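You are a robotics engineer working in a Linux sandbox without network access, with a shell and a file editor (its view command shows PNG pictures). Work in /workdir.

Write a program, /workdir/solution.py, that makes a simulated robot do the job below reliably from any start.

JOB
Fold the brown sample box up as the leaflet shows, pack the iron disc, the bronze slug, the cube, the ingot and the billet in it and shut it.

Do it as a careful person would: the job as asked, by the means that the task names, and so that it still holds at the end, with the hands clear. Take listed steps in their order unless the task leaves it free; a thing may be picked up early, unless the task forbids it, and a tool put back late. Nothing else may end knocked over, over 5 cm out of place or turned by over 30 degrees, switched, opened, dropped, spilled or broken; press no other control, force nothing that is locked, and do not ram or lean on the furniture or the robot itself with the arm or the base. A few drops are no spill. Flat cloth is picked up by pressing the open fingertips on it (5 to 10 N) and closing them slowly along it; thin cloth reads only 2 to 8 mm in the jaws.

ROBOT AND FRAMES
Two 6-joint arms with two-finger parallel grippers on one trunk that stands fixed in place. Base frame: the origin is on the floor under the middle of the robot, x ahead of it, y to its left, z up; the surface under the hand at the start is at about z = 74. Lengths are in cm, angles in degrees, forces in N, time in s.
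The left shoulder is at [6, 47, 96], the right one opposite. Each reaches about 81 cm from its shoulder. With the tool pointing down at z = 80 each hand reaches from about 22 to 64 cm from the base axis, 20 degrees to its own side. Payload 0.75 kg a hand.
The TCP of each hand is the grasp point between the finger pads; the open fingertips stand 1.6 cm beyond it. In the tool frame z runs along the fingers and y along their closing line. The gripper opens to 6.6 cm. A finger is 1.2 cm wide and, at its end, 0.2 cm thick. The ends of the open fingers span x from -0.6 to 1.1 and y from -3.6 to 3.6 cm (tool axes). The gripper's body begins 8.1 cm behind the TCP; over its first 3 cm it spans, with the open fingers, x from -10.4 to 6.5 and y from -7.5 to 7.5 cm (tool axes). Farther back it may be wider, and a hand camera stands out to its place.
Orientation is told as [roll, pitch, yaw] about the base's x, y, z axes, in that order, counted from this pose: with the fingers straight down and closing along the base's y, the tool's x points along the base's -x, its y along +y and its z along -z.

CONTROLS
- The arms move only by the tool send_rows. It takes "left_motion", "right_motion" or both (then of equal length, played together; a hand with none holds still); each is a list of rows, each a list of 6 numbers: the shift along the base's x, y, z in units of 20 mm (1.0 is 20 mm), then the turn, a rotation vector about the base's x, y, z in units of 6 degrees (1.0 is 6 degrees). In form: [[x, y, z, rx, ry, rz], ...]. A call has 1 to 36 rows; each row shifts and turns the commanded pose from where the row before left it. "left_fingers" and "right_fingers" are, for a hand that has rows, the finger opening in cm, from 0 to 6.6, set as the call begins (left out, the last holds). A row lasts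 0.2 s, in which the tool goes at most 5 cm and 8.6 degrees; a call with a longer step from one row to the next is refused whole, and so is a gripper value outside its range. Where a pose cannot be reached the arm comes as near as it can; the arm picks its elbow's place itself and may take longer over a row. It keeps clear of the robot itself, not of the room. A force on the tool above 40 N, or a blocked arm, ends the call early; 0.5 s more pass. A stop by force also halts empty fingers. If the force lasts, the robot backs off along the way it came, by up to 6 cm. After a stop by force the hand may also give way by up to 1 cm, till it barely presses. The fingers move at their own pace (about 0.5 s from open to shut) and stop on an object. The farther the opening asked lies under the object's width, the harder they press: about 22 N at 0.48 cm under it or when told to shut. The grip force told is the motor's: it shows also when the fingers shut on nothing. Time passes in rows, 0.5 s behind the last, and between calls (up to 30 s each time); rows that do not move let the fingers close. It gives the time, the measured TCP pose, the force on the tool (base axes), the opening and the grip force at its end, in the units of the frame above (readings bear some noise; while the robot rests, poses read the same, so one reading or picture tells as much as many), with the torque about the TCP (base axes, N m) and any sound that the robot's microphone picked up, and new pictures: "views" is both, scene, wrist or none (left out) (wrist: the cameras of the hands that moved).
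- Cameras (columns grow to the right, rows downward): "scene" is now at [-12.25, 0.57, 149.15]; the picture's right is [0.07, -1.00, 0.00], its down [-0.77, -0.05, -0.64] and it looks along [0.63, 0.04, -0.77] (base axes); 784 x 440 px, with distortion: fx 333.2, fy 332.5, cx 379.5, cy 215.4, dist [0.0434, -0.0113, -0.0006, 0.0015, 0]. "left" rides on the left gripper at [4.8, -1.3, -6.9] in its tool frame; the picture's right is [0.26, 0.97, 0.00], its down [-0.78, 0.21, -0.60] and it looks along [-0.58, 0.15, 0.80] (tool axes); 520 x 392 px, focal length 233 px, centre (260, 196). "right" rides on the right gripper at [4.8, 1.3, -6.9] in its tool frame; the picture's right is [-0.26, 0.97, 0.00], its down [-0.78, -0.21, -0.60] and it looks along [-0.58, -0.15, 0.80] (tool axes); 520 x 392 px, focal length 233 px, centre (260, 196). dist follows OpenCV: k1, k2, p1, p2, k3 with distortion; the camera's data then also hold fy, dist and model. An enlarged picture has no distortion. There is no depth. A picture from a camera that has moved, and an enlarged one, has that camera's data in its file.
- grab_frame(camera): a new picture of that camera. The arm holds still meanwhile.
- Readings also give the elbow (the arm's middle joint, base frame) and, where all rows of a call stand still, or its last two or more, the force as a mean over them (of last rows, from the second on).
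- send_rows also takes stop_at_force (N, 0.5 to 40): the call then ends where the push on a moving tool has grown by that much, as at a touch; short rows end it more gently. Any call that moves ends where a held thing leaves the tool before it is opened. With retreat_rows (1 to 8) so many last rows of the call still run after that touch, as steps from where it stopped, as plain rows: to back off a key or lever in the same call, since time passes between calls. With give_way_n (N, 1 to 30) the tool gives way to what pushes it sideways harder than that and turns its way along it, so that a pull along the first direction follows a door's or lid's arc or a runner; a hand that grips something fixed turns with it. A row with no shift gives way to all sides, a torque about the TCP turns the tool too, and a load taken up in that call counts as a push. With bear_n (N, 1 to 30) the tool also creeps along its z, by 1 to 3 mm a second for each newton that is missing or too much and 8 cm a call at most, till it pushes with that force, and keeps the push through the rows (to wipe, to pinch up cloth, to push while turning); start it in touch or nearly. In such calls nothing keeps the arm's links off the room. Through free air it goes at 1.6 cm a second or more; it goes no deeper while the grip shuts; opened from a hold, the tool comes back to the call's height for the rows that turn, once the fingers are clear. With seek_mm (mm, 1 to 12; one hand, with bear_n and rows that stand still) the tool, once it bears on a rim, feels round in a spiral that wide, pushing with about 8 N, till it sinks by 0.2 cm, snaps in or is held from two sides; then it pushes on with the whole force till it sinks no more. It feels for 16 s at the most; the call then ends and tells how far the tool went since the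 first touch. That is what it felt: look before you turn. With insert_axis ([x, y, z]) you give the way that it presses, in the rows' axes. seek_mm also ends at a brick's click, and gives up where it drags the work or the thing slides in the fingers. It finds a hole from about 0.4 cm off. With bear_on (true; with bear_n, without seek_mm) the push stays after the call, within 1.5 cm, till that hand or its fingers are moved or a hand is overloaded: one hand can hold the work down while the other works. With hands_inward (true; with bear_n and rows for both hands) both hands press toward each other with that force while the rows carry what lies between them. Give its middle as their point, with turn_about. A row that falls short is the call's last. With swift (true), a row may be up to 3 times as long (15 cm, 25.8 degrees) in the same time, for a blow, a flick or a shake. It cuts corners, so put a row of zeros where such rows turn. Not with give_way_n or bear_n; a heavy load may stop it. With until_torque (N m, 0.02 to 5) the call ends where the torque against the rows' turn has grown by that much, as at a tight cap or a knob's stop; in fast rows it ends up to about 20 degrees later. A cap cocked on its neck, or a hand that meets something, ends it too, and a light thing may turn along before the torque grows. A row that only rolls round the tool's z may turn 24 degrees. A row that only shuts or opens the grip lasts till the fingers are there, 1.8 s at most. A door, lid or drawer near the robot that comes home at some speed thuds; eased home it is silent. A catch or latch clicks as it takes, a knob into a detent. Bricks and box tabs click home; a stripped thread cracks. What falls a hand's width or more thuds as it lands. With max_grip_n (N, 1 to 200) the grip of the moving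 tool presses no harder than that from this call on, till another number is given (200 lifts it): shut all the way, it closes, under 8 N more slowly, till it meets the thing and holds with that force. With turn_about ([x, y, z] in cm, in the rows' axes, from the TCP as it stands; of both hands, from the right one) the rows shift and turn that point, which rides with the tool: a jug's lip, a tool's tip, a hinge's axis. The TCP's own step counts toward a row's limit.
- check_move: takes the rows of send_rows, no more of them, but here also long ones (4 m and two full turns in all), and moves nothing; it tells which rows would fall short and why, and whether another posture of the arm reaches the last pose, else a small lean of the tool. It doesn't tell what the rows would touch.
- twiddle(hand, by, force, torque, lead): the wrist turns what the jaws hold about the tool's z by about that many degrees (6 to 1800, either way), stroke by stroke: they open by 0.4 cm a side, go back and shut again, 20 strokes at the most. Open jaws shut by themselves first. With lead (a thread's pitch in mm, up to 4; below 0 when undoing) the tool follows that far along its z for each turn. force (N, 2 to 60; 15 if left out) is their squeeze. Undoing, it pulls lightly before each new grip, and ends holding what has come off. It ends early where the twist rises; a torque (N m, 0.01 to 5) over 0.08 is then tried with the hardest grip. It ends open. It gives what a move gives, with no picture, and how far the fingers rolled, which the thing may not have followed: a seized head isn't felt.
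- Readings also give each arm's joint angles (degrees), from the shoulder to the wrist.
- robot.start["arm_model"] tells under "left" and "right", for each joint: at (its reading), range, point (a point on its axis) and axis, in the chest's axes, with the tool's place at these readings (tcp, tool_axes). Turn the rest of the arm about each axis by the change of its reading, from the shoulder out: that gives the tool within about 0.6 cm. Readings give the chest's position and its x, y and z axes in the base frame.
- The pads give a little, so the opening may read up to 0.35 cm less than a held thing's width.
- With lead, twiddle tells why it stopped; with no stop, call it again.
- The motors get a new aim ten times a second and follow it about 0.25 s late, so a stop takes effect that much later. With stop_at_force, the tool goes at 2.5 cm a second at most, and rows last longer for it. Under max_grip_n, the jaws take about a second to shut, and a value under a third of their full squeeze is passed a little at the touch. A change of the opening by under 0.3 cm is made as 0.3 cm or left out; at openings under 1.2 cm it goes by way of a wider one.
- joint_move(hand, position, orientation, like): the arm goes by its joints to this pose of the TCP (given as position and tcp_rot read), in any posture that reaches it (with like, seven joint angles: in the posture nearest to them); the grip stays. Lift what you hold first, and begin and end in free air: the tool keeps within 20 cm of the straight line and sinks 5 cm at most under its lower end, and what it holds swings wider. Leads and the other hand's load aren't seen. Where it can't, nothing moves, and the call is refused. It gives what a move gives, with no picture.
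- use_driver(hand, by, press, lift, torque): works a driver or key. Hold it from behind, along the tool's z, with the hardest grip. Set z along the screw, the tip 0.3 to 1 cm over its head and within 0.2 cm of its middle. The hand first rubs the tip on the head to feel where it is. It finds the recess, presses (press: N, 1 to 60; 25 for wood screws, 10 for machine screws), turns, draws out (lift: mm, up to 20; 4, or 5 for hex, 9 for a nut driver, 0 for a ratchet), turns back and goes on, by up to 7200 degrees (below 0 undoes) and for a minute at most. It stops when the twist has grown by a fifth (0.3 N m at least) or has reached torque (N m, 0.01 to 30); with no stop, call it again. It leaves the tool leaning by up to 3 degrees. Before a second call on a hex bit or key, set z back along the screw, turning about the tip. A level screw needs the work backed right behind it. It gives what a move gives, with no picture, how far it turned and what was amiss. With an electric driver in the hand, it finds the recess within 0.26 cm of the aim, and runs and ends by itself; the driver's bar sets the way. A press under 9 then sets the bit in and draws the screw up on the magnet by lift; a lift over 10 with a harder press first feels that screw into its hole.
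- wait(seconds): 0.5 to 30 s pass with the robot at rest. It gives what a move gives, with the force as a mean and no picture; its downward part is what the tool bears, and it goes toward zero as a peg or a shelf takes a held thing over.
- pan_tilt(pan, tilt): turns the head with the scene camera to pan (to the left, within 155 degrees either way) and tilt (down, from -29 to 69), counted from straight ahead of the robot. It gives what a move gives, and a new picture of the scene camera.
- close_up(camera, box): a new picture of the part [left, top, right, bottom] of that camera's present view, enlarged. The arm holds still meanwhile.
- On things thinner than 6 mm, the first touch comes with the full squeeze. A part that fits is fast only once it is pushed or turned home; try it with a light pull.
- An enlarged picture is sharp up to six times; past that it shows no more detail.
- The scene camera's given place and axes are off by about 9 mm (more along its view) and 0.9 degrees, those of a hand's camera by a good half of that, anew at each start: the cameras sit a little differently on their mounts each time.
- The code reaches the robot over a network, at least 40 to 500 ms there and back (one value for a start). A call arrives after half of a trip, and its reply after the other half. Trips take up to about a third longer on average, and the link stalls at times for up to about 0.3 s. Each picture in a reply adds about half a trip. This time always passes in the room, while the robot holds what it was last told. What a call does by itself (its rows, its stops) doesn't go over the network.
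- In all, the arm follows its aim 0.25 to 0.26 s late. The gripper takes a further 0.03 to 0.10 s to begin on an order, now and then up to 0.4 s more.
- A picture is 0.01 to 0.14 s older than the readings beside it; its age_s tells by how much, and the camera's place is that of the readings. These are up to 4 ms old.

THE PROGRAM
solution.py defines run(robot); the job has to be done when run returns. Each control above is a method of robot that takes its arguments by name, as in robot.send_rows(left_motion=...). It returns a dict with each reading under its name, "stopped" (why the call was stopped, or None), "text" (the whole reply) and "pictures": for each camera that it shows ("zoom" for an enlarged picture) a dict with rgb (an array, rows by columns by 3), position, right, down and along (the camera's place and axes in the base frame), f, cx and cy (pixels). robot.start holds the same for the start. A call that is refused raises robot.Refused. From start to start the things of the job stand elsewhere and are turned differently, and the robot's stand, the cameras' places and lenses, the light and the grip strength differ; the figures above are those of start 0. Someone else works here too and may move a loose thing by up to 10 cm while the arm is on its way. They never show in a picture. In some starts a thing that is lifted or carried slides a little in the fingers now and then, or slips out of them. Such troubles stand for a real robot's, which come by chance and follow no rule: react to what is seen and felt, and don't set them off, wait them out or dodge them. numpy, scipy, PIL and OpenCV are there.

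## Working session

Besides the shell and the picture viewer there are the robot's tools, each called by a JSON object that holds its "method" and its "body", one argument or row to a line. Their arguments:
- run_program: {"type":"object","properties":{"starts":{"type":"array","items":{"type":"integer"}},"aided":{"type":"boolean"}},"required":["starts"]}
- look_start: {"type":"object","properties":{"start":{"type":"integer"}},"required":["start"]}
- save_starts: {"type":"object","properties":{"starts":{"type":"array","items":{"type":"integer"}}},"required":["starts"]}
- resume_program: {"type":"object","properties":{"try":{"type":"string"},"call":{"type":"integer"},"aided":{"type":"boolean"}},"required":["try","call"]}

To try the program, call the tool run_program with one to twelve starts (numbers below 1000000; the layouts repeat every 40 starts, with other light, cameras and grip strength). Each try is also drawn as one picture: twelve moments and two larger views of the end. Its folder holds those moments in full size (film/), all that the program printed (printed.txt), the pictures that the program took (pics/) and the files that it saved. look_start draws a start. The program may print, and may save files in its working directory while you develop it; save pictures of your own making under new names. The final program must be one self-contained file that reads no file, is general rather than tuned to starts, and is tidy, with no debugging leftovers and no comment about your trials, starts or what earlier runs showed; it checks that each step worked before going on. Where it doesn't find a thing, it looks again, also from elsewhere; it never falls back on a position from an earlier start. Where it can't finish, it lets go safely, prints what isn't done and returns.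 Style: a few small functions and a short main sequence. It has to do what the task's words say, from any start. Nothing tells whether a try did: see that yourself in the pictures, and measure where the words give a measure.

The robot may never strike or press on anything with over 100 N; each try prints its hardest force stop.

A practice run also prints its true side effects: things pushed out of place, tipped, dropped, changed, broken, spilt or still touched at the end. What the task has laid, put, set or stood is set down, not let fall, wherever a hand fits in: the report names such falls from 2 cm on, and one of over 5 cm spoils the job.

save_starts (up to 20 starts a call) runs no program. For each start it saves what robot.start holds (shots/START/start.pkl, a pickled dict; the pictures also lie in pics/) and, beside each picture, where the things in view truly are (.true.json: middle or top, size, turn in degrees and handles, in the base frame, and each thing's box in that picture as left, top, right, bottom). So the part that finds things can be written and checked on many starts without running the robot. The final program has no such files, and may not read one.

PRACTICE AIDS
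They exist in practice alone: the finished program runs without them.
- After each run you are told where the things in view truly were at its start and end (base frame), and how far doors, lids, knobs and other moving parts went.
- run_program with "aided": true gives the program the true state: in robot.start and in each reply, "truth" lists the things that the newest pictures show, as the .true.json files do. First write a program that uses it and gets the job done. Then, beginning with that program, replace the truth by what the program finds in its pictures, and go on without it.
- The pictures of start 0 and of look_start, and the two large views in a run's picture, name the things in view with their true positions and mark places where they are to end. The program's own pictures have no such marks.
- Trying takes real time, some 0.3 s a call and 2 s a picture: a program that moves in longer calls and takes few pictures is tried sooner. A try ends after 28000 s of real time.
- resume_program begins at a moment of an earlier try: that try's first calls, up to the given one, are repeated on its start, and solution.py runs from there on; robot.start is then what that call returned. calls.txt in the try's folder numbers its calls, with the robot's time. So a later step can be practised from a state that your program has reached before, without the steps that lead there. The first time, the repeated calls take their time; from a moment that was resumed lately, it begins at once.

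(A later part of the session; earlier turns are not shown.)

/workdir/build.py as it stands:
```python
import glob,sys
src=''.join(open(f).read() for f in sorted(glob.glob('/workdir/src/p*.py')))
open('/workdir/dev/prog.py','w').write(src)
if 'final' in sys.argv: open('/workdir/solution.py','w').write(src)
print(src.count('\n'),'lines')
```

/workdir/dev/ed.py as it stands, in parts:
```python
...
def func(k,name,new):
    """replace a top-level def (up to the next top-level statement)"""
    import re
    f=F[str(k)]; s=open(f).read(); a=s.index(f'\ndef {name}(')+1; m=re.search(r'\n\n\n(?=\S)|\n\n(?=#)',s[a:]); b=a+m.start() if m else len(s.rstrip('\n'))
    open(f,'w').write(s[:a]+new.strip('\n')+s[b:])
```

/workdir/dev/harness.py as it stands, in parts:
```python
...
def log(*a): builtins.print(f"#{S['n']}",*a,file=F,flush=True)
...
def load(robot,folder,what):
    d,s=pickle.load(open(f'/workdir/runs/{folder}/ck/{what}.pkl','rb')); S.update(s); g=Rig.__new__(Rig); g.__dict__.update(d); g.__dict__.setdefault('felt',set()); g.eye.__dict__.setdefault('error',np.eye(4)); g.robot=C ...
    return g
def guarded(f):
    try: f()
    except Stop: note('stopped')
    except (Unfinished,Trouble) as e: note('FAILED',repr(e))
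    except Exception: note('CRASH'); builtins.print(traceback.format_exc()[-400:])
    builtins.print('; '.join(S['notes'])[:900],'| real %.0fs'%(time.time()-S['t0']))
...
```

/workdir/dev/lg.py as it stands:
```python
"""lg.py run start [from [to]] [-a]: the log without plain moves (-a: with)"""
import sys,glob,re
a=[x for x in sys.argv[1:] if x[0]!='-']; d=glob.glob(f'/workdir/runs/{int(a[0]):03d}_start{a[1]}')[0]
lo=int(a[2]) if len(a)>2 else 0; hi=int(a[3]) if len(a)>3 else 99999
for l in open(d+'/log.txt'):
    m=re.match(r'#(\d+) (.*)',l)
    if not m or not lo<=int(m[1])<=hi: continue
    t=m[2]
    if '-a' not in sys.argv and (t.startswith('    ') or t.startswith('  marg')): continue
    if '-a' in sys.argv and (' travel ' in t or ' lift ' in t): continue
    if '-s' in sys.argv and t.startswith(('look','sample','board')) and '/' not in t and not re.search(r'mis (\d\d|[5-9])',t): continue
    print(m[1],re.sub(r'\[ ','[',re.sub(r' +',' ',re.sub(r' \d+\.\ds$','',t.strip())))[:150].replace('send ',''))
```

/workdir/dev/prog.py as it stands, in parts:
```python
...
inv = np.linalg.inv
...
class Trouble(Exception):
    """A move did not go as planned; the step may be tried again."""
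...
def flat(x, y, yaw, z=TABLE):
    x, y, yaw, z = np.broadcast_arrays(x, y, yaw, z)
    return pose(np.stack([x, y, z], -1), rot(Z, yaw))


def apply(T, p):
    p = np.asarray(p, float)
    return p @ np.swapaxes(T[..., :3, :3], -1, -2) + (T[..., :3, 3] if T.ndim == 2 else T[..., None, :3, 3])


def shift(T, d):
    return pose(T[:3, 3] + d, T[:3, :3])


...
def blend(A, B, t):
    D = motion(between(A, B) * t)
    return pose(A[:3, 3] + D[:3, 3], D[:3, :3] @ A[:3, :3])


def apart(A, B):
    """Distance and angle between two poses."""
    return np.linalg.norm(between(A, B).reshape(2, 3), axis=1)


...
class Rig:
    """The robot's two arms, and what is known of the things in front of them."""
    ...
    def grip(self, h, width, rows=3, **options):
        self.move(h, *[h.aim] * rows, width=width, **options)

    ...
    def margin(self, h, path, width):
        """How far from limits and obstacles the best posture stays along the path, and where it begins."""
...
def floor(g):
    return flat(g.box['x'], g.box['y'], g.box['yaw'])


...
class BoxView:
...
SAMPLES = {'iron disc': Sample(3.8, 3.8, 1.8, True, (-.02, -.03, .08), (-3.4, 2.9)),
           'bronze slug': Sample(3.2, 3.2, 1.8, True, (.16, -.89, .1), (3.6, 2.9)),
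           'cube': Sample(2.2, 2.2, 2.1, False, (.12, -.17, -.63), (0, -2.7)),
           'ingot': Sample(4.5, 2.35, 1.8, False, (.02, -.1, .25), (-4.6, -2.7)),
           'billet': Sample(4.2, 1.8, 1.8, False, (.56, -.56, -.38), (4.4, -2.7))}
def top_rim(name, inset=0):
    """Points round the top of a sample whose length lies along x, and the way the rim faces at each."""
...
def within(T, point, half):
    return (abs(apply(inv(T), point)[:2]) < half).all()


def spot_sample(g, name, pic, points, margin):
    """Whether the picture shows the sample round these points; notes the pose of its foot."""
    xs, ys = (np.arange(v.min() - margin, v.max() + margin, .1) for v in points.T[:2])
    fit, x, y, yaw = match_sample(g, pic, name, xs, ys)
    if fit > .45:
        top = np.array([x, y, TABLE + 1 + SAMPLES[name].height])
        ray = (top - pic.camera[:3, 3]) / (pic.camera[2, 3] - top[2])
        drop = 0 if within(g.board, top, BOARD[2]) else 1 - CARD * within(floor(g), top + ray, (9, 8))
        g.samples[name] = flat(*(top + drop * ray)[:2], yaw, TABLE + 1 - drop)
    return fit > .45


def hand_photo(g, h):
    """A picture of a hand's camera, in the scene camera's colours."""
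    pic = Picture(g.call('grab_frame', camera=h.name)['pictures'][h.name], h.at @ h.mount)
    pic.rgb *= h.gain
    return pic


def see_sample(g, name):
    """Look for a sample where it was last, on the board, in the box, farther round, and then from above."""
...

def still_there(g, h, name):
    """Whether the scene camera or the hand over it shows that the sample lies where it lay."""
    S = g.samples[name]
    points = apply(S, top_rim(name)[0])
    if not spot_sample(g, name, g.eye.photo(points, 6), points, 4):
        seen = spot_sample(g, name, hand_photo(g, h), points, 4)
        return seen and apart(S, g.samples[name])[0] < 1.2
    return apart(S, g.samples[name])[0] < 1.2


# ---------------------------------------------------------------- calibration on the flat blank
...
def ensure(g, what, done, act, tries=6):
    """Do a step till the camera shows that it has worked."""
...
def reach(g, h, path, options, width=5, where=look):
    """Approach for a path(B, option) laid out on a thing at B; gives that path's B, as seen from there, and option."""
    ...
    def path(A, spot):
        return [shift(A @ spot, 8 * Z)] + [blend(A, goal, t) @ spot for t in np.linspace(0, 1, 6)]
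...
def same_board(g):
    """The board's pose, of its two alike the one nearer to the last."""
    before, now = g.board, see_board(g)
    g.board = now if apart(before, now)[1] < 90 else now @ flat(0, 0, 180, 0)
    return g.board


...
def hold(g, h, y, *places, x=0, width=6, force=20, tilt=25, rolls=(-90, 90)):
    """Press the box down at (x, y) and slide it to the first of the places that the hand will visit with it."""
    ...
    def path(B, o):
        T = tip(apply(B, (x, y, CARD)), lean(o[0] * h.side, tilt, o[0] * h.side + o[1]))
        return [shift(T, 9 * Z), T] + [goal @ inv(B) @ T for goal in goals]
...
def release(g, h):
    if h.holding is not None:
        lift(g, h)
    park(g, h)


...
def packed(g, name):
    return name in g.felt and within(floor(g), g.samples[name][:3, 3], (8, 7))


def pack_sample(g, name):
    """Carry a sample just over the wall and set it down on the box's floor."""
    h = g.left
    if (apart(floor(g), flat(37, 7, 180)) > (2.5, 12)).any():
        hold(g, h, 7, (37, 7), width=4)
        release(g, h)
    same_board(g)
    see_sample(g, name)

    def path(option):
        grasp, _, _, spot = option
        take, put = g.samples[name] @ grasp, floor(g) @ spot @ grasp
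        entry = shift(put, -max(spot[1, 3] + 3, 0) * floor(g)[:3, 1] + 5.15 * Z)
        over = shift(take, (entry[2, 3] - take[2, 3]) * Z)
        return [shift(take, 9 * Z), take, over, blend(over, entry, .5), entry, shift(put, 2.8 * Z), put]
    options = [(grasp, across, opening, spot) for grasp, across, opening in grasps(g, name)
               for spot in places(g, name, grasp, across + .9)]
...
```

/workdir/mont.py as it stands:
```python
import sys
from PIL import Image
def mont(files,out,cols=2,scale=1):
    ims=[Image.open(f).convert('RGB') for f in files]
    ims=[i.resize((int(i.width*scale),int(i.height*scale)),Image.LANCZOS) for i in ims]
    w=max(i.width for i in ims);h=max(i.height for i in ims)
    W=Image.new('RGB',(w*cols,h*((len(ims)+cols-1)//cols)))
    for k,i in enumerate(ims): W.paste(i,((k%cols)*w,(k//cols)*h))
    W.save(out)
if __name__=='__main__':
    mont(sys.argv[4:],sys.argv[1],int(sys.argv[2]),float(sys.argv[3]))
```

View /tmp/m.png

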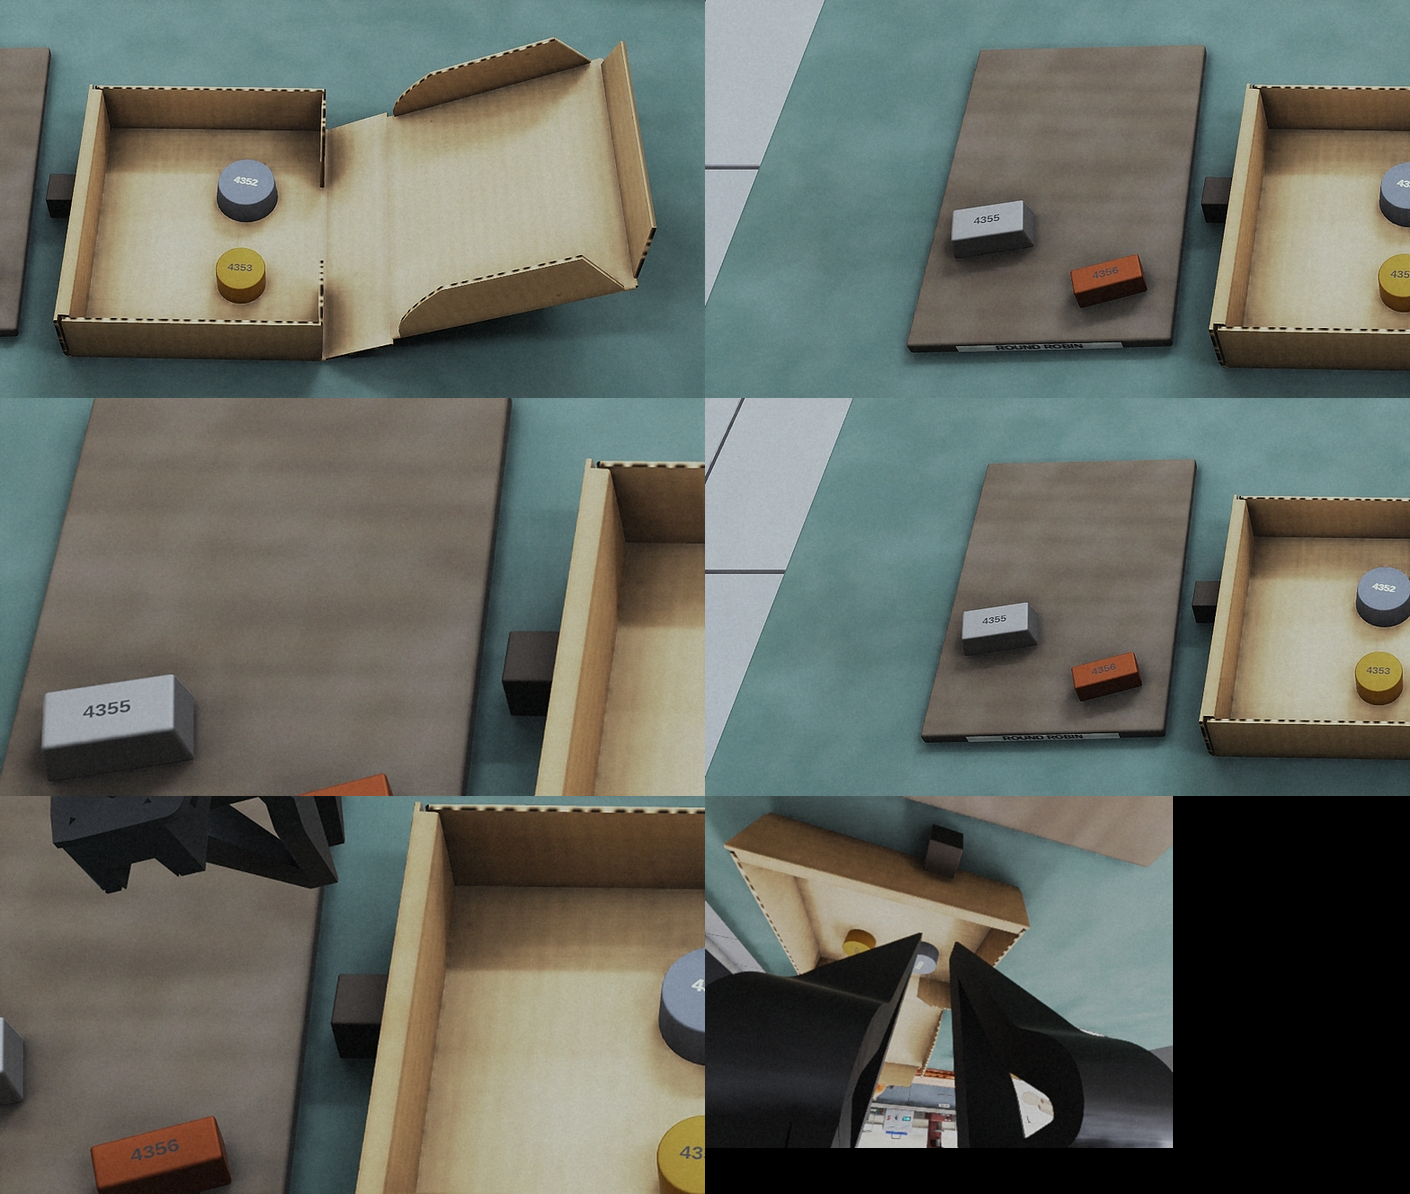

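```bash
cd /workdir && cat dev/harness.py && cat dev/sol_log.py && ls runs/111_start160 runs/111_start160/ck && cat dev/dry.py && cat dev/ed.py
```

```text
"""dev wrapper: logs vision against truth, saves looks and checkpoints"""
import sys,pickle,time,builtins,traceback,os; sys.path.insert(0,'/workdir/dev')
import prog
from prog import *
np.set_printoptions(precision=2,suppress=True,linewidth=200)
S=dict(n=0,tr={},g=None,stop=None,t0=time.time(),looks=0,seen={},steps=0,notes=[],skip=0)
F=open('log.txt','w')
def log(*a): builtins.print(f"#{S['n']}",*a,file=F,flush=True)
def note(*a): log('PRINT',*a); S['notes'].append(f"#{S['n']} "+' '.join(map(str,a))[:110])
prog.print=note
short=lambda n:''.join(w[0] for w in n.split())
class Counter:
    def __init__(s,robot): s.robot=robot; s.start=robot.start; s.Refused=robot.Refused; s.take(robot.start)
    def take(s,r):
        S['fresh']=set()
        for t in r.get('truth',[]):
            n=t['name'].replace('brown sample box','').replace('lid wing','wing').replace('lid flap','flap').strip() or 'box'; S['tr'][n]=t; S['fresh'].add(n)
    def __getattr__(s,k):
        def call(**a):
            r=getattr(s.robot,k)(**a); S['n']+=1; S['t']=r.get('time_s',S.get('t',0))
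            if 'truth' in r and r.get('pictures'): s.take(r)
            if 'heard' in r['text']: log('HEARD',r['text'].split('heard')[1][:40].split('\n')[0])
            if r.get('stopped'): log('STOP',k,r['stopped'][:160])
            if 'short' in r['text']: log('SHORT',[l[:160] for l in r['text'].split('\n') if 'short' in l])
            if k in('send_rows','joint_move') and S['g'] is not None:
                h=a.get('hand') or ('left' if 'left_motion' in a else 'right'); S['last']=h
            return r
        return call
_call=Rig.call
def call(g,control,h=None,**a):
    S['g']=g; r=_call(g,control,h,**a)
    if h is not None: log('   ',control[:4],h.name[0],sys._getframe(2).f_code.co_name,'e',(h.at-h.aim)[:3,3].round(1),'F',np.round(r[h.name+'_ft_force']),'w',h.width,'at',h.at[:3,3].round(1))
    return r
Rig.call=call
_margin=Rig.approach
def approach(g,h,path,options,width=5):
    M=[]; m0=g.margin
    def margin(*a): M.append(m0(*a)); return M[-1]
    g.margin=margin
    try: return _margin(g,h,path,options,width)
    finally:
        del g.margin
        if len(M)>1: log('  margins',h.name[0],np.clip([m[0] for m in M],-99,99).round()[:12],h.q.round())
Rig.approach=approach
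_mis=BoxView.misfit
def misfit(v,b):
    m=_mis(v,b); T=S['tr']; S['looks']+=1; o=''; f=sys._getframe(1).f_locals; ranges=f['ranges']; g=S['g']
    if 'box' in S['fresh']: o+='d'+str(np.array([b['x']-T['box']['centre'][0],b['y']-T['box']['centre'][1],wrap(b['yaw']-T['box']['yaw'])]))+(' TILT %s'%T['box']['tilt'])*int(T['box']['tilt']>0)
    for n in HINGES:
        if n in S['fresh'] and (n in ranges or abs(b[n]-T[n]['now'])>5 and abs(T[n]['now']-S['seen'].get(n,0))>2): o+=' %s %.0f/%.0f%s'%(short(n),b[n],T[n]['now'],'!'*int(abs(b[n]-T[n]['now'])>6)); S['seen'][n]=T[n]['now']
        elif n in ranges: o+=' %s %.0f/?'%(short(n),b[n])
    log('look %.1f %.1f %.1f'%(b['x'],b['y'],b['yaw']),o,'mis %.1f'%m)
    os.makedirs('looks',exist_ok=True)
    if ranges or m>18: pickle.dump(dict(pic={k:x for k,x in g.reply['pictures']['zoom'].items()},camera=v.pic.camera,before=g.box,ranges=ranges,after=b,board=g.board,truth={n:T[n] for n in S['fresh']}),open('looks/%04d.pkl'%S['n'],'wb'))
    return m
BoxView.misfit=misfit
_see=prog.see_sample
def see_sample(g,name):
    P=_see(g,name); t=S['tr'].get(name); log('sample',name,P[:3,3],(P[:2,3]-t['centre'][:2]) if name in S['fresh'] else '?'); return P
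prog.see_sample=see_sample
_board=prog.see_board
def see_board(g):
    P=_board(g); t=S['tr'].get('round robin board'); log('board',P[:2,3],round(np.degrees(np.arctan2(P[1,0],P[0,0]))),(P[:2,3]-t['centre'][:2]) if 'round robin board' in S['fresh'] else '?'); return P
prog.see_board=see_board
class Stop(Exception): pass
def save(g,name):
    d={k:v for k,v in g.__dict__.items() if k not in('robot','reply')}; e=g.eye.g; g.eye.g=None
    os.makedirs('ck',exist_ok=True); pickle.dump((d,{k:S[k] for k in('n','steps')}),open(f'ck/{name}.pkl','wb')); g.eye.g=e
_ensure=prog.ensure
def ensure(g,what,done,act,*a,**k):
    if S['skip']:
        if what!=S['skip']: return
        S['skip']=0
    if what==S['stop']: save(g,what); log('STEP',what); raise Stop
    log('STEP',what,'t=%.0f'%S.get('t',0)); save(g,what); n=[0]
    def act2():
        n[0]+=1
        if n[0]>1: S['notes'].append(f"#{S['n']} retry {what}"); log('RETRY',what)
        if n[0]>S.get('tries',9) and 'blank' not in what: raise Stop
        act()
    _ensure(g,what,done,act2,*a,**k)
prog.ensure=ensure
def load(robot,folder,what):
    d,s=pickle.load(open(f'/workdir/runs/{folder}/ck/{what}.pkl','rb')); S.update(s); g=Rig.__new__(Rig); g.__dict__.update(d); g.__dict__.setdefault('felt',set()); g.eye.__dict__.setdefault('error',np.eye(4)); g.robot=Counter(robot); g.reply=robot.start; g.eye.g=g; S['g']=g
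    return g
def guarded(f):
    try: f()
    except Stop: note('stopped')
    except (Unfinished,Trouble) as e: note('FAILED',repr(e))
    except Exception: note('CRASH'); builtins.print(traceback.format_exc()[-400:])
    builtins.print('; '.join(S['notes'])[:900],'| real %.0fs'%(time.time()-S['t0']))
def truth(g,label,names,cams=('scene','right','left')):
    got={}
    for c in cams:
        g.robot.grab_frame(camera=c)
        got.update({n:S['tr'][n]['now'] for n in names if n in S['fresh']})
        if len(got)==len(names): break
    h=g.left; log('T',label,' '.join('%s %.1f'%(short(n),got[n]) for n in names if n in got),'w',h.width,'clicks',g.clicks,apply(inv(floor(g)),h.at[:3,3]).round(2))
def which(robot,run,what):
    """the start whose checkpoint has these arm postures"""
    import glob
    for f in glob.glob(f'/workdir/runs/{run}_start*/ck/{what}.pkl'):
        d,s=pickle.load(open(f,'rb'))
        if all(np.abs(d[n].told[:3,3]-robot.start[n+'_position']).max()<.06 for n in('left','right')): return f.split('/')[3]

_match=prog.match_sample
def match_sample(g,pic,name,xs,ys):
    r=_match(g,pic,name,xs,ys); t=S['tr'].get(name); log('  match',name,'hand' if pic.f<240 else 'scene','%.2f'%r[0],(np.array(r[1:3])-t['centre'][:2]).round(1) if t else ''); return r
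prog.match_sample=match_sample
def probe():
    """extra pictures for practice runs"""
    _still=prog.still_there
    def still_there(g,h,name):
        S0=g.samples[name]; pic=hand_photo(g,h); prog.spot_sample(g,name,pic,apply(S0,top_rim(name)[0]),4); g.samples[name]=S0
        pickle.dump((g.reply['pictures'][h.name],pic.camera,h.gain,name,S0),open('looks/hand%04d.pkl'%S['n'],'wb'))
        return _still(g,h,name)
    prog.still_there=still_there
    _move=Rig.move
    def move(g,h,*a,**k):
        _move(g,h,*a,**k); f=sys._getframe(1)
        if f.f_code.co_name=='grip': f=f.f_back
        if f.f_code.co_name=='hem_wing': truth(g,'hem',[f.f_locals['name'],'back wall'],('right',)); log('   yaw',S['tr']['box']['yaw'] if 'box' in S['fresh'] else '')
    Rig.move=move
import sys; sys.path.insert(0,'/workdir/dev')
from harness import *
import prog
def run(robot):
    guarded(lambda: prog.run(Counter(robot)))
runs/111_start160:
calls.txt
ck
film
film.png
log.txt
looks
pics
printed.txt
solution.py

runs/111_start160/ck:
calibrate the left arm.pkl
calibrate the right arm.pkl
crease the back wall.pkl
crease the front wall.pkl
crease the left side.pkl
crease the left wing.pkl
crease the right side.pkl
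crease the right wing.pkl
fold the flap.pkl
fold the left back ear in.pkl
fold the left front ear in.pkl
fold the left wing.pkl
fold the right back ear in.pkl
fold the right front ear in.pkl
fold the right wing.pkl
lay the blank out.pkl
pack the bronze slug.pkl
pack the cube.pkl
pack the iron disc.pkl
raise the back wall.pkl
raise the left side.pkl
raise the right side.pkl
roll the front wall over.pkl
slide the board aside.pkl
"""kinematic dry run of the steps after calibration, with looks that report what is expected"""
import sys,pickle,os,time; sys.path.insert(0,'/workdir/dev'); os.chdir('/tmp')
import prog
from prog import *
np.set_printoptions(precision=1,suppress=True,linewidth=200)
d,_=pickle.load(open(f'/workdir/runs/{sys.argv[1]}/ck/crease the left side.pkl','rb'))
g=Rig.__new__(Rig); g.__dict__.update(d); N=[0,0]
def call(g,control,h=None,**a):
    N[0]+=1
    g.clicks+=1
    if h:
        h.q,h.at=h.q_aim,h.aim; w=a.get(h.name+'_fingers')
        if w is not None: h.width=w if w>0 else {'crease_side':3.95,'pack_sample':4.}.get(sys._getframe(2).f_code.co_name if sys._getframe(2).f_code.co_name!='grip' else sys._getframe(3).f_code.co_name,.3)
        if control=='send_rows':
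            rows=np.array(a[h.name+'_motion']); assert len(rows)<=36 and np.linalg.norm(rows[:,:3],axis=1).max()<2.5 and np.linalg.norm(rows[:,3:],axis=1).max()<8.6/6
    g.reply={'text':'heard: click','stopped':None,h.name+'_ft_force':[0,0,0]} if h else {'text':''}
    return g.reply
Rig.call=call
def look(g,ranges={},*a,**k): N[1]+=1; return floor(g)
def after(name,effect):
    f=getattr(prog,name)
    def w(g,*a,**k): f(g,*a,**k); effect(g,*a)
    setattr(prog,name,w)
after('crease_side',lambda g,s,x:g.box.update({SIDE[s]+' side':20}))
after('raise_side',lambda g,s,x:g.box.update({SIDE[s]+' side':83}))
after('fold_ear',lambda g,h,s,end,top:g.box.update({SIDE[s]+(' front ear' if end<0 else ' back ear'):75 if end<0 else 95}))
after('crease_wall',lambda g,h,end,p:g.box.update({'front wall' if end<0 else 'back wall':17}))
after('roll_over',lambda g:g.box.update({'front wall':90}))
after('crease_wing',lambda g,s:g.box.update({SIDE[s]+' wing':52}))
after('shut_lid',lambda g:g.box.update({'back wall':87,'lid':94}))
after('raise_lid',lambda g:g.box.update({'back wall':34}))
after('hem_wing',lambda g,s:g.box.update({SIDE[s]+' wing':101}))
after('crease_flap',lambda g:g.box.update({'flap':54}))
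if 0:after('pack_sample',lambda g,n:g.samples.update({n:floor(g)@flat(*SAMPLES[n].place,0,CARD)}))
g.clicks=0; g.felt=set()
prog.look=look; prog.reach.__defaults__=tuple(look if callable(v) else v for v in prog.reach.__defaults__)
for n in SAMPLES: g.samples[n]=g.board@flat(*{'iron disc':(4,8.5),'bronze slug':(-4,4.2),'cube':(4,0),'ingot':(-4,-4.2),'billet':(4,-8.5)}[n],0,1)
prog.see_sample=lambda g,n,*a,**k:g.samples[n]; prog.see_board=lambda g:g.board; prog.still_there=lambda *a:True
_a=Rig.approach
def approach(g,h,path,options,width=5):
    if len(options)>1:
        m=max(g.margin(h,path(o),width)[0] for o in options)
        if m<8: print('   margin',round(m,1),h.name,sys._getframe(2).f_code.co_name)
    return _a(g,h,path,options,width)
Rig.approach=approach
_e=prog.ensure
def ensure(g,what,*a,**k): print(what,N,end='; '); _e(g,what,*a,**k)
prog.ensure=ensure
prog.fold(g); prog.pack(g); prog.shut(g); g.board_home=flat(39,-2.5,121); prog.put_board_back(g); print('done',N)
F={n[1]:'/workdir/src/'+n for n in('p1_geometry.py','p2_arms.py','p3_vision.py','p4_calibrate.py','p5_moves.py','p6_fold.py','p7_main.py')}
def sub(k,a,b,n=1):
    f=F.get(str(k),k); s=open(f).read(); assert s.count(a)>=1,('missing',f,a)
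    assert n==0 or s.count(a)==1,('ambiguous',f,a); open(f,'w').write(s.replace(a,b))
def func(k,name,new):
    """replace a top-level def (up to the next top-level statement)"""
    import re
    f=F[str(k)]; s=open(f).read(); a=s.index(f'\ndef {name}(')+1; m=re.search(r'\n\n\n(?=\S)|\n\n(?=#)',s[a:]); b=a+m.start() if m else len(s.rstrip('\n'))
    open(f,'w').write(s[:a]+new.strip('\n')+s[b:])
```

```bash
cd /workdir && python3 - <<'E'
import sys; sys.path.insert(0,'dev'); from ed import *
sub(3,"def spot_sample(g, name, pic, points, margin):","def spot_sample(g, name, pic, points, margin, least=.45):")
sub(3,"    if fit > .45:\n        top","    if fit > least:\n        top")
sub(3,"    return fit > .45\n","    return fit > least\n")
func(3,'still_there','''
def still_there(g, h, name):
    """Whether the scene camera or the hand over it shows that the sample lies where it lay."""
    S = g.samples[name]
    points = apply(S, top_rim(name)[0])
    for photo in (lambda: g.eye.photo(points, 6), lambda: hand_photo(g, h)):
        if spot_sample(g, name, photo(), points, 4, .33) and apart(S, g.samples[name])[0] < 1.2:
            return True
    return False
''')
sub(7,'''def pack_sample(g, name):
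    """Carry a sample just over the wall and set it down on the box's floor."""
    h = g.left
    if (apart(floor(g), flat(37, 7, 180)) > (2.5, 12)).any():
        hold(g, h, 7, (37, 7), width=4)
        release(g, h)
    same_board(g)
    see_sample(g, name)
''','''def uncover(g, name):
    """Find a sample, with the box in reach and so far from it that its wall neither hides it nor bars the fingers."""
    same_board(g)
    y = np.clip(g.box['y'], -1, 7)
    try:
        place = see_sample(g, name)[:3, 3]
        if not within(floor(g), place, (9, 8)):
            y = np.clip(place[1] - 13.5, -1, y)
    except Trouble:
        y = max(y - 4, -1)
    if (apart(floor(g), flat(37, y, 180)) > (2.5, 12)).any():
        hold(g, g.left, 7, (37, y), width=4)
        release(g, g.left)
    see_sample(g, name)


def pack_sample(g, name):
    """Carry a sample just over the wall and set it down on the box's floor."""
    h = g.left
    uncover(g, name)
''')
E
python3 build.py && cat > /tmp/mg.py <<'E'
import sys,pickle; sys.path.insert(0,'/workdir/dev')
import prog
from prog import *
np.set_printoptions(precision=1,suppress=True,linewidth=200)
d,_=pickle.load(open('/workdir/runs/111_start160/ck/pack the cube.pkl','rb'))
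g=Rig.__new__(Rig); g.__dict__.update(d); h=g.left
class Done(Exception): pass
def approach(g,h,path,options,width=5):
    print(round(max(g.margin(h,path(o),width)[0] for o in options),1),end=' '); raise Done
Rig.approach=approach
prog.uncover=lambda *a:0
prog.look=lambda g,*a:floor(g); prog.reach.__defaults__=(5,prog.look)
for y in (7,3,-1,-3):
    g.box.update(y=y); print('\ny',y,end=': ')
    for n in SAMPLES:
        keep=g.samples.copy()
        g.samples={n:flat(40,16.2,10,0)}
        try: pack_sample(g,n)
        except Done: pass
        g.samples=keep
    print('hold',end=' ')
    try: hold(g,h,7,(37,y-3),width=4)
    except Done: pass
E
python3 /tmp/mg.py
```

```text
1555 lines

y 7: -inf -inf -inf -inf -inf hold 20 
y 3: -inf -inf -inf -inf -inf hold 16.5 
y -1: -inf -inf -inf -inf -inf hold 9.5 
y -3: -inf -inf -inf -inf -inf hold 4.8 
```

```bash
cd /workdir && sed -i 's/flat(40,16.2,10,0)/flat(40,min(19,y+13.5),10)/' /tmp/mg.py && python3 /tmp/mg.py
```

```text
y 7: 16.4 20 20 20 20 hold 20 
y 3: 8.0 18.1 20 15.5 20 hold 16.5 
y -1: -inf 9.5 16.5 17.8 17.0 hold 9.5 
y -3: -inf 3.1 12.5 15.2 17.0 hold 4.8 
```

```bash
cd /workdir && python3 - <<'E'
import sys; sys.path.insert(0,'dev'); from ed import *
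sub(7,"y = np.clip(g.box['y'], -1, 7)","y = np.clip(g.box['y'], 3.5, 7)")
sub(7,"y = np.clip(place[1] - 13.5, -1, y)","y = np.clip(place[1] - 13.5, 1, y)")
sub(7,"y = max(y - 4, -1)","y = max(y - 4, 1)")
E
python3 build.py && sed -i 's/(7,3,-1,-3)/(2,1,0)/' /tmp/mg.py && python3 /tmp/mg.py; cat > dev/sol_drop.py <<'E'
import sys; sys.path.insert(0,'/workdir/dev')
from harness import *
import prog
DROPS={'cube':[-9.0,-7.2],'ingot':[-9.2,-7.0],'billet':[-8.9,-7.1]}
def run(robot):
    g=load(robot,'111_start160','pack the cube')
    _move=Rig.move
    def move(g,h,*a,**k):
        f=sys._getframe(1)
        if f.f_code.co_name=='pack_sample' and k.get('step')==3 and DROPS.get(f.f_locals['name']):
            name=f.f_locals['name']; y=DROPS[name].pop(0); over,entry=a[1],a[3]
            T=blend(over,entry,.6); p=apply(inv(floor(g)),T[:3,3]); T=shift(T,(y-p[1])*floor(g)[:3,1])
            _move(g,h,a[0],over,T,step=3); g.grip(h,h.width+1.5); h.width=0; log('DROP',name,y)
            raise Trouble('dropped for practice')
        _move(g,h,*a,**k)
    Rig.move=move
    def go():
        for name in ('cube','ingot','billet'):
            prog.ensure(g, f'pack the {name}', lambda: prog.packed(g, name), lambda: prog.pack_sample(g, name), tries=6)
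    guarded(go)
E
cp dev/sol_drop.py solution.py
```

```text
1555 lines

y 2: 5.1 16.2 20 15.6 20 hold 14.8 
y 1: 0.9 14.2 19.9 20 17.0 hold 12.9 
y 0: -inf 12.0 18.2 18.9 17.0 hold 10.9 
```

{"method": "resume_program", "body": {
  "try": "111_start160",
  "call": 540,
  "aided": true
}}

```text
start 160: the program ran to its end; ended at 1145 s after 235 calls; force stops 0; side effects: samples tray was pushed out of place; picture: runs/112_start160/film.png
truly, at the start (base frame, cm): brown sample box middle [40.3, -19.9, 74.1], turned -179.0 degrees; iron disc middle [47.8, 10.4, 75.9], turned -101.0 degrees; brown sample box inside top [40.3, -20.1, 74.3], turned -179.0 degrees; bronze slug middle [43.4, 18.3, 75.9], turned -94.0 degrees; cube middle [39.4, 10.2, 76.0], turned -87.0 degrees; ingot middle [35.0, 18.1, 75.9], turned -80.0 degrees; billet middle [31.0, 10.0, 75.9], turned -73.0 degrees; round robin board middle [39.2, 14.2, 74.5], turned -89.0 degrees; brown sample box inner wall middle [40.1, -4.4, 74.1], turned to 0.0 degrees (shut 90.0, open 0.0); brown sample box wall top middle [40.1, -6.9, 74.1], turned to -0.0 degrees (shut 90.0, open 0.0); brown sample box right side middle [28.9, -20.1, 74.1], turned to 0.0 degrees (shut 90.0, open 0.0); brown sample box right front ear middle [28.7, -9.4, 74.1], turned to -0.0 degrees (shut 90.0, open 0.0); brown sample box front wall middle [40.1, -9.5, 74.1], turned to -0.0 degrees (shut 90.0, open 0.0); brown sample box right back ear middle [29.0, -30.5, 74.1], turned to 0.0 degrees (shut 90.0, open 0.0); brown sample box left front ear middle [51.5, -9.1, 74.1], turned to -0.0 degrees (shut 90.0, open 0.0); brown sample box back wall middle [40.4, -30.4, 74.1], turned to -0.0 degrees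 (shut 90.0, open 0.0)
truly, at the end (base frame, cm): brown sample box middle [37.0, 1.4, 74.1], turned 178.0 degrees; iron disc middle [40.1, -1.2, 75.2], turned -102.0 degrees; brown sample box inside top [37.0, 1.3, 74.3], turned 178.0 degrees; bronze slug middle [33.2, -0.9, 75.2], turned -94.0 degrees; cube middle [37.0, 4.0, 75.4], turned 90.0 degrees; ingot middle [41.7, 4.3, 75.2], turned -89.0 degrees; billet middle [37.1, 1.4, 76.4], turned 90.0 degrees; brown sample box lid flap middle [36.3, -24.8, 84.6], turned to 56.3 degrees (shut 90.0, open 0.0); brown sample box right lid wing middle [28.0, -16.9, 81.2], turned to 96.3 degrees (shut 90.0, open 0.0); round robin board middle [41.4, 26.5, 74.5], turned -89.0 degrees; brown sample box lid middle [36.5, -17.6, 79.5], turned to -1.6 degrees (shut 90.0, open 0.0); brown sample box left lid wing middle [45.0, -17.4, 81.2], turned to 97.3 degrees (shut 90.0, open 0.0)
truly, parts that move: brown sample box inner wall turns from 90 (shut) to 0 (open) degrees: 0 at the start, 0 to 109 on the way, 84.5 at the end; brown sample box wall top turns from 90 (shut) to 0 (open) degrees: -0 at the start, -0 to 97.6 on the way, 94.6 at the end; brown sample box right side turns from 90 (shut) to 0 (open) degrees: 0 at the start, 0 to 142 on the way, 89.9 at the end; brown sample box right front ear turns from 90 (shut) to 0 (open) degrees: -0 at the start, -16.3 to 126.3 on the way, 89.6 at the end; brown sample box front wall turns from 90 (shut) to 0 (open) degrees: -0 at the start, -0 to 89.9 on the way, 89.4 at the end; brown sample box right back ear turns from 90 (shut) to 0 (open) degrees: 0 at the start, -16.3 to 157.3 on the way, 90.4 at the end; brown sample box left front ear turns from 90 (shut) to 0 (open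) degrees: -0 at the start, -12.1 to 128.3 on the way, 89.6 at the end; brown sample box back wall turns from 90 (shut) to 0 (open) degrees: -0 at the start, -1.4 to 81.7 on the way, 27.1 at the end
#551 pack the cube: stopped in row 9 (left hand): the held thing left the tool; the commanded pose is now the measu; #559 retry pack the cube; #571 pack the cube: dropped for practice; #579 retry pack the cube; #612 pack the ingot: dropped for practice; #620 retry pack the ingot; #650 pack the ingot: dropped for practice; #658 retry pack the ingot; #691 pack the billet: dropped for practice; #699 retry pack the billet; #731 pack the billet: dropped for practice; #739 retry pack the billet; #770 pack the billet: the billet is not to be seen | real 963s
```

```bash
cd /workdir; python3 dev/lg.py 112 160 | cut -c1-150 | head -150
```

```text
540 STEP pack the cube t=0
542 board [41.21 26.68] 92 [-0.19 0.18]
543 match cube scene 0.77 [-0.3 0.2]
543 sample cube [41.28 22.72 75. ] [-0.32 0.22]
544 match cube scene 0.76 [-0.3 0.2]
544 sample cube [41.3 22.74 75. ] [-0.3 0.24]
546 match cube scene 0.73 [-0.3 0.2]
547 look 37.4 6.8 179.3 d[-0.14 0.21 0.27] wt 90/95 iw 90/84 mis 8.0
551 STOP send_rows stopped in row 9 (left hand): the held thing left the tool; the commanded pose is now the measured one
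551 PRINT pack the cube: stopped in row 9 (left hand): the held thing left the tool; the commanded pose is now the measured one
559 look 37.4 6.8 179.3 d[-0.13 0.19 0.26] rw 103/96! mis 8.3
559 RETRY pack the cube
561 board [41.22 26.66] 92 [-0.18 0.16]
562 match cube scene 0.83 [-0.4 0.2]
562 sample cube [40.65 19.58 75. ] [-0.35 0.18]
563 match cube scene 0.81 [-0.4 0.1]
563 sample cube [40.6 19.54 75. ] [-0.4 0.14]
565 match cube scene 0.82 [-0.4 0.2]
566 look 37.4 6.8 179.3 d[-0.13 0.19 0.28] mis 8.0
571 DROP cube -7.2
571 PRINT pack the cube: dropped for practice
579 look 37.4 6.8 179.3 d[-0.14 0.19 0.27] mis 8.4
579 RETRY pack the cube
581 board [41.22 26.66] 92 [-0.18 0.16]
582 match cube scene 0.11 [5.5 7.2]
583 match cube scene 0.27 [-8.6 6.8]
584 match cube scene 0.71 [-0.6 0.1]
584 sample cube [38.16 12.4 74.29] [-0.14 0.2 ]
585 match cube scene 0.73 [-0.7 0.1]
585 sample cube [38.11 12.38 74.29] [-0.19 0.18]
587 match cube scene 0.68 [-0.6 0. ]
588 look 37.4 6.8 179.3 d[-0.14 0.2 0.3 ] mis 7.9
598 look 37.4 6.9 180.2 d[-0.09 0.31 1.2 ] mis 1.4
599 match cube scene 0.87 [-0.7 0.1]
599 sample cube [37.27 9.48 74.29] [-0.23 0.18]
600 look 37.4 6.8 179.2 d[-0.14 0.22 0.22] mis 8.3
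600 STEP pack the ingot t=935
602 board [41.22 26.67] 92 [-0.18 0.17]
603 match ingot scene 0.89 [-0.4 0.1]
603 sample ingot [36.84 30.5 75. ] [-0.36 0.1 ]
604 match ingot scene 0.87 [-0.4 0.1]
604 sample ingot [36.82 30.51 75. ] [-0.38 0.11]
606 match ingot scene 0.86 [-0.4 0.1]
607 look 37.4 6.8 179.3 d[-0.14 0.2 0.28] mis 8.0
612 DROP ingot -9.2
612 PRINT pack the ingot: dropped for practice
620 look 37.4 6.8 179.3 d[-0.14 0.19 0.26] mis 8.2
620 RETRY pack the ingot
622 board [41.2 26.64] 92 [-0.2 0.14]
623 match ingot scene 0.06 [7.5 15.9]
624 match ingot scene 0.63 [-1. -0.3]
624 sample ingot [34.25 16.51 74. ] [-0.35 -0.09]
625 look 37.4 6.8 179.3 d[-0.14 0.19 0.26] mis 8.4
627 look 37.4 6.9 180.2 d[-0.09 0.31 1.24] mis 1.3
632 look 36.9 3.6 180.1 d[-0.16 0.37 1.11] mis 0.8
635 look 36.9 3.5 180.1 d[-0.08 0.34 1.14] mis 0.9
638 look 36.9 3.5 180.1 d[-0.19 0.42 1.09] mis 0.8
642 match ingot scene 0.89 [-1. -0.1]
642 sample ingot [34.24 16.77 74. ] [-0.36 0.17]
644 match ingot scene 0.88 [-1. -0.1]
645 look 36.9 3.5 179.9 d[-0.09 0.31 0.93] mis 1.3
650 DROP ingot -7.0
650 PRINT pack the ingot: dropped for practice
658 look 36.9 3.4 179.1 d[-0.12 0.17 0.05] mis 7.9
658 RETRY pack the ingot
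660 board [41.2 26.73] 92 [-0.2 0.23]
661 match ingot scene 0.08 [-0.8 14.6]
662 match ingot scene 0.09 [-5.3 11.5]
663 match ingot scene 0.70 [-0.6 0. ]
663 sample ingot [40.56 4.98 74.29] [-0.04 0.08]
664 match ingot scene 0.69 [-0.6 0.3]
664 sample ingot [40.56 5.25 74.29] [-0.04 0.35]
666 match ingot scene 0.73 [-0.6 0. ]
667 look 36.9 3.5 180.1 d[-0.12 0.3 1.06] mis 1.1
677 look 36.9 3.4 179.0 d[-0.12 0.17 0.04] mis 8.2
678 match ingot scene 0.81 [-0.6 -0. ]
678 sample ingot [41.53 6.12 74.29] [-0.07 0.02]
679 look 36.9 3.4 179.0 d[-0.12 0.17 -0.01] mis 8.6
679 STEP pack the billet t=1030
681 board [41.2 26.72] 92 [-0.2 0.22]
682 match billet scene 0.71 [-0.3 -0. ]
682 sample billet [32.95 22.37 75. ] [-0.25 -0.03]
683 match billet scene 0.71 [-0.3 0. ]
683 sample billet [32.94 22.44 75. ] [-0.26 0.04]
685 match billet scene 0.70 [-0.3 0. ]
686 look 36.9 3.4 179.0 d[-0.12 0.17 -0.02] mis 8.6
691 DROP billet -8.9
691 PRINT pack the billet: dropped for practice
699 look 36.9 3.5 180.0 d[-0.09 0.31 0.97] mis 5.9
699 RETRY pack the billet
701 board [41.2 26.73] 92 [-0.2 0.23]
702 match billet scene 0.06 [-7.6 5.8]
703 match billet scene 0.07 [-9.1 18.2]
704 match billet scene 0.38 [-1. 0.]
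705 match billet scene 0.52 [-0.9 0.1]
705 sample billet [37.87 13.38 74. ] [-0.23 0.28]
706 look 36.9 3.5 179.9 d[-0.09 0.31 0.95] mis 6.0
708 look 36.9 3.5 180.0 d[-0.07 0.33 1.03] mis 5.5
713 look 37.0 1.7 180.4 d[-0.08 0.41 1.39] mis 5.3
716 look 37.0 1.6 180.3 d[-0.14 0.44 1.28] mis 5.2
719 look 37.0 1.6 180.2 d[-0.15 0.4 1.17] mis 5.2
723 match billet scene 0.85 [-1. -0.]
723 sample billet [37.83 13.25 74. ] [-0.27 0.15]
725 match billet scene 0.79 [-1. -0.1]
726 look 36.9 1.6 180.0 d[-0.09 0.35 0.99] mis 6.8
731 DROP billet -7.1
731 PRINT pack the billet: dropped for practice
739 look 36.9 1.4 179.1 d[-0.11 0.25 0.11] mis 7.6
739 RETRY pack the billet
741 board [41.2 26.72] 92 [-0.2 0.22]
742 match billet scene 0.39 [-0.7 0.1]
743 match billet scene 0.07 [-6.3 23.6]
744 match billet scene 0.58 [-0.7 0. ]
744 sample billet [34.93 7.69 74.29] [-0.27 0.09]
745 match billet scene 0.61 [-0.8 -0. ]
745 sample billet [34.89 7.67 74.29] [-0.31 0.07]
747 match billet scene 0.42 [-0.7 -0. ]
748 look 36.9 1.6 180.1 d[-0.09 0.38 1.12] mis 0.7
758 look 36.9 1.7 178.7 d[-0.13 0.25 0.71] mis 7.8
759 match billet scene 0.32 [0.9 8. ]
760 match billet scene 0.07 [-8.2 29.8]
761 match billet scene 0.29 [-0.1 0.3]
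762 match billet scene 0.20 [-6.2 8.2]
763 match billet scene 0.26 [-0.1 0.3]
766 match billet hand 0.27 [6.3 3.2]
768 match billet hand 0.19 [1.6 2.7]
770 match billet hand 0.05 [-5.9 26.7]
770 PRINT pack the billet: the billet is not to be seen
775 look 36.9 1.8 179.5 d[-0.11 0.37 1.52] mis 1.7
```

View /workdir/runs/112_start160/film.png

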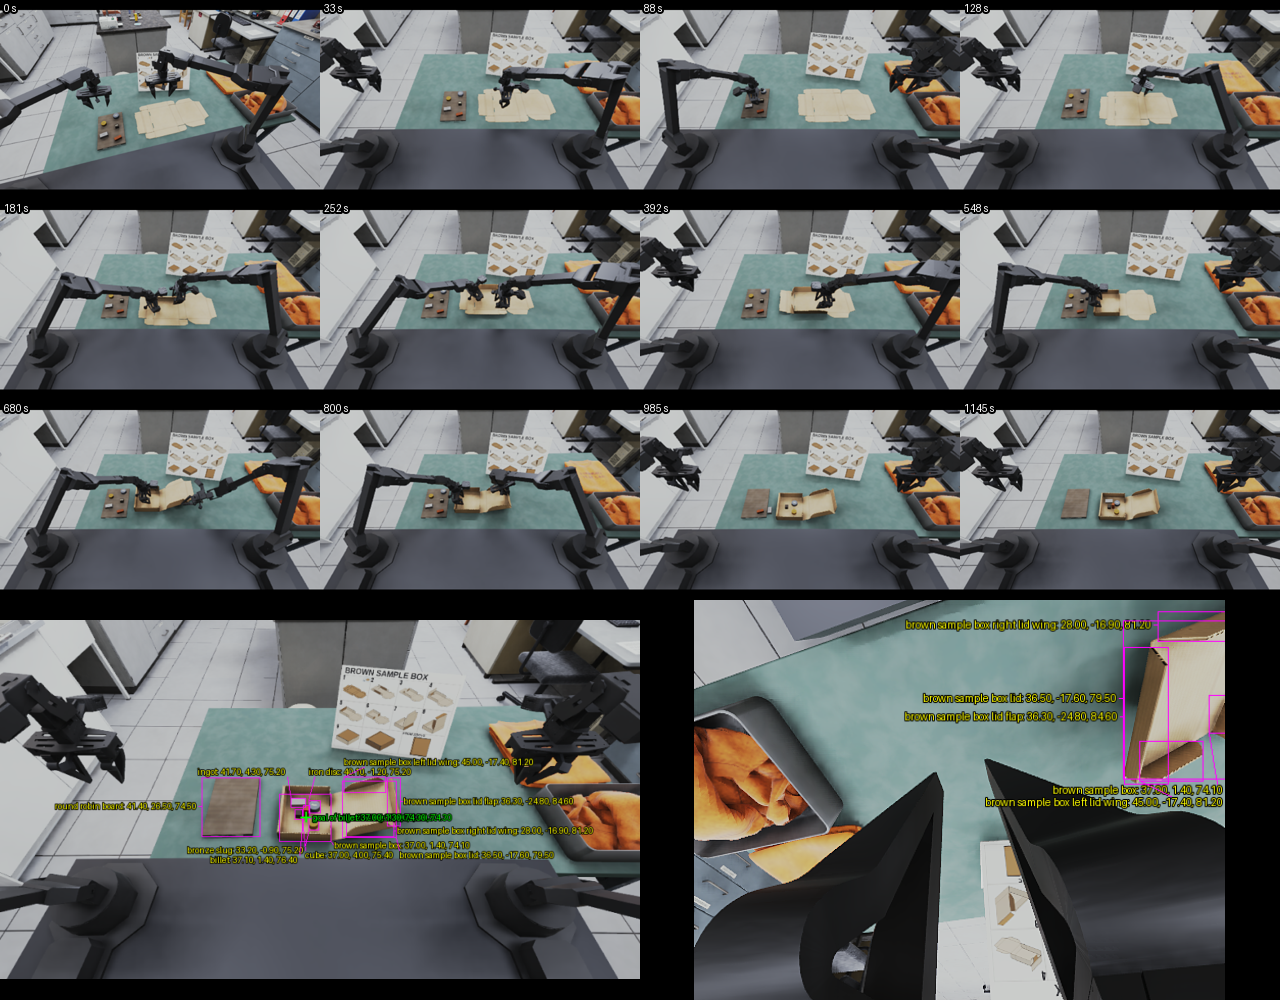

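```bash
cd /workdir && python3 dev/lg.py 112 160 744 760 -a | cut -c1-150; ls runs/112_start160/pics | grep png | tail -22 | tr '\n' ' '
```

```text
744 match billet scene 0.58 [-0.7 0. ]
744 sample billet [34.93 7.69 74.29] [-0.27 0.09]
745 match billet scene 0.61 [-0.8 -0. ]
745 sample billet [34.89 7.67 74.29] [-0.31 0.07]
746 margins l [15. -99.] [-58. 47. 59. 10. 91. -149.]
747 match billet scene 0.42 [-0.7 -0. ]
748 look 36.9 1.6 180.1 d[-0.09 0.38 1.12] mis 0.7
749 l move e [-0.1 0. -0.1] F [1. -0. 1.] w 6.6 at [34.9 7.4 79.8]
750 l move e [-0.1 0. -0. ] F [0. -2. 2.] w 6.6 at [34.9 7.4 76.4]
751 l move e [-0.1 0.1 -0.2] F [-4. 6. 4.] w 4.14 at [34.9 7.4 76.3]
752 l move e [0. -0. 1.] F [-5. 6. 13.] w 4.16 at [36.3 3.2 78.4]
753 l move e [0.3 -0.5 1.9] F [-7. 9. 22.] w 4.16 at [36.6 2.8 78.3]
754 l move e [0.4 -0.5 2. ] F [1. -2. -0.] w 5.04 at [36.6 2.8 78.4]
755 l move e [-0. -0.4 0.9] F [-0. 0. -2.] w 5.06 at [36.2 2.9 78.3]
756 l move e [-0.1 -0.2 -0.1] F [0. 1. -2.] w 5.04 at [36.1 3.1 88.4]
758 look 36.9 1.7 178.7 d[-0.13 0.25 0.71] mis 7.8
759 match billet scene 0.32 [0.9 8. ]
760 match billet scene 0.07 [-8.2 29.8]
782_zoom.png 784_zoom.png 785_zoom.png 799_zoom.png 800_zoom.png 801_zoom.png 802_zoom.png 803_zoom.png 804_zoom.png 805_zoom.png 807_zoom.png 808_zoom.png 818_zoom.png 819_zoom.png 820_zoom.png 821_zoom.png 822_zoom.png 823_zoom.png 826_left.png 828_left.png 830_left.png 835_zoom.png 
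```

```bash
cd /workdir && P=runs/112_start160/pics; python3 mont.py /tmp/m.png 2 0.9 $P/805_zoom.png $P/808_zoom.png $P/818_zoom.png $P/821_zoom.png $P/826_left.png $P/835_zoom.png
```

```text
(no output)
```

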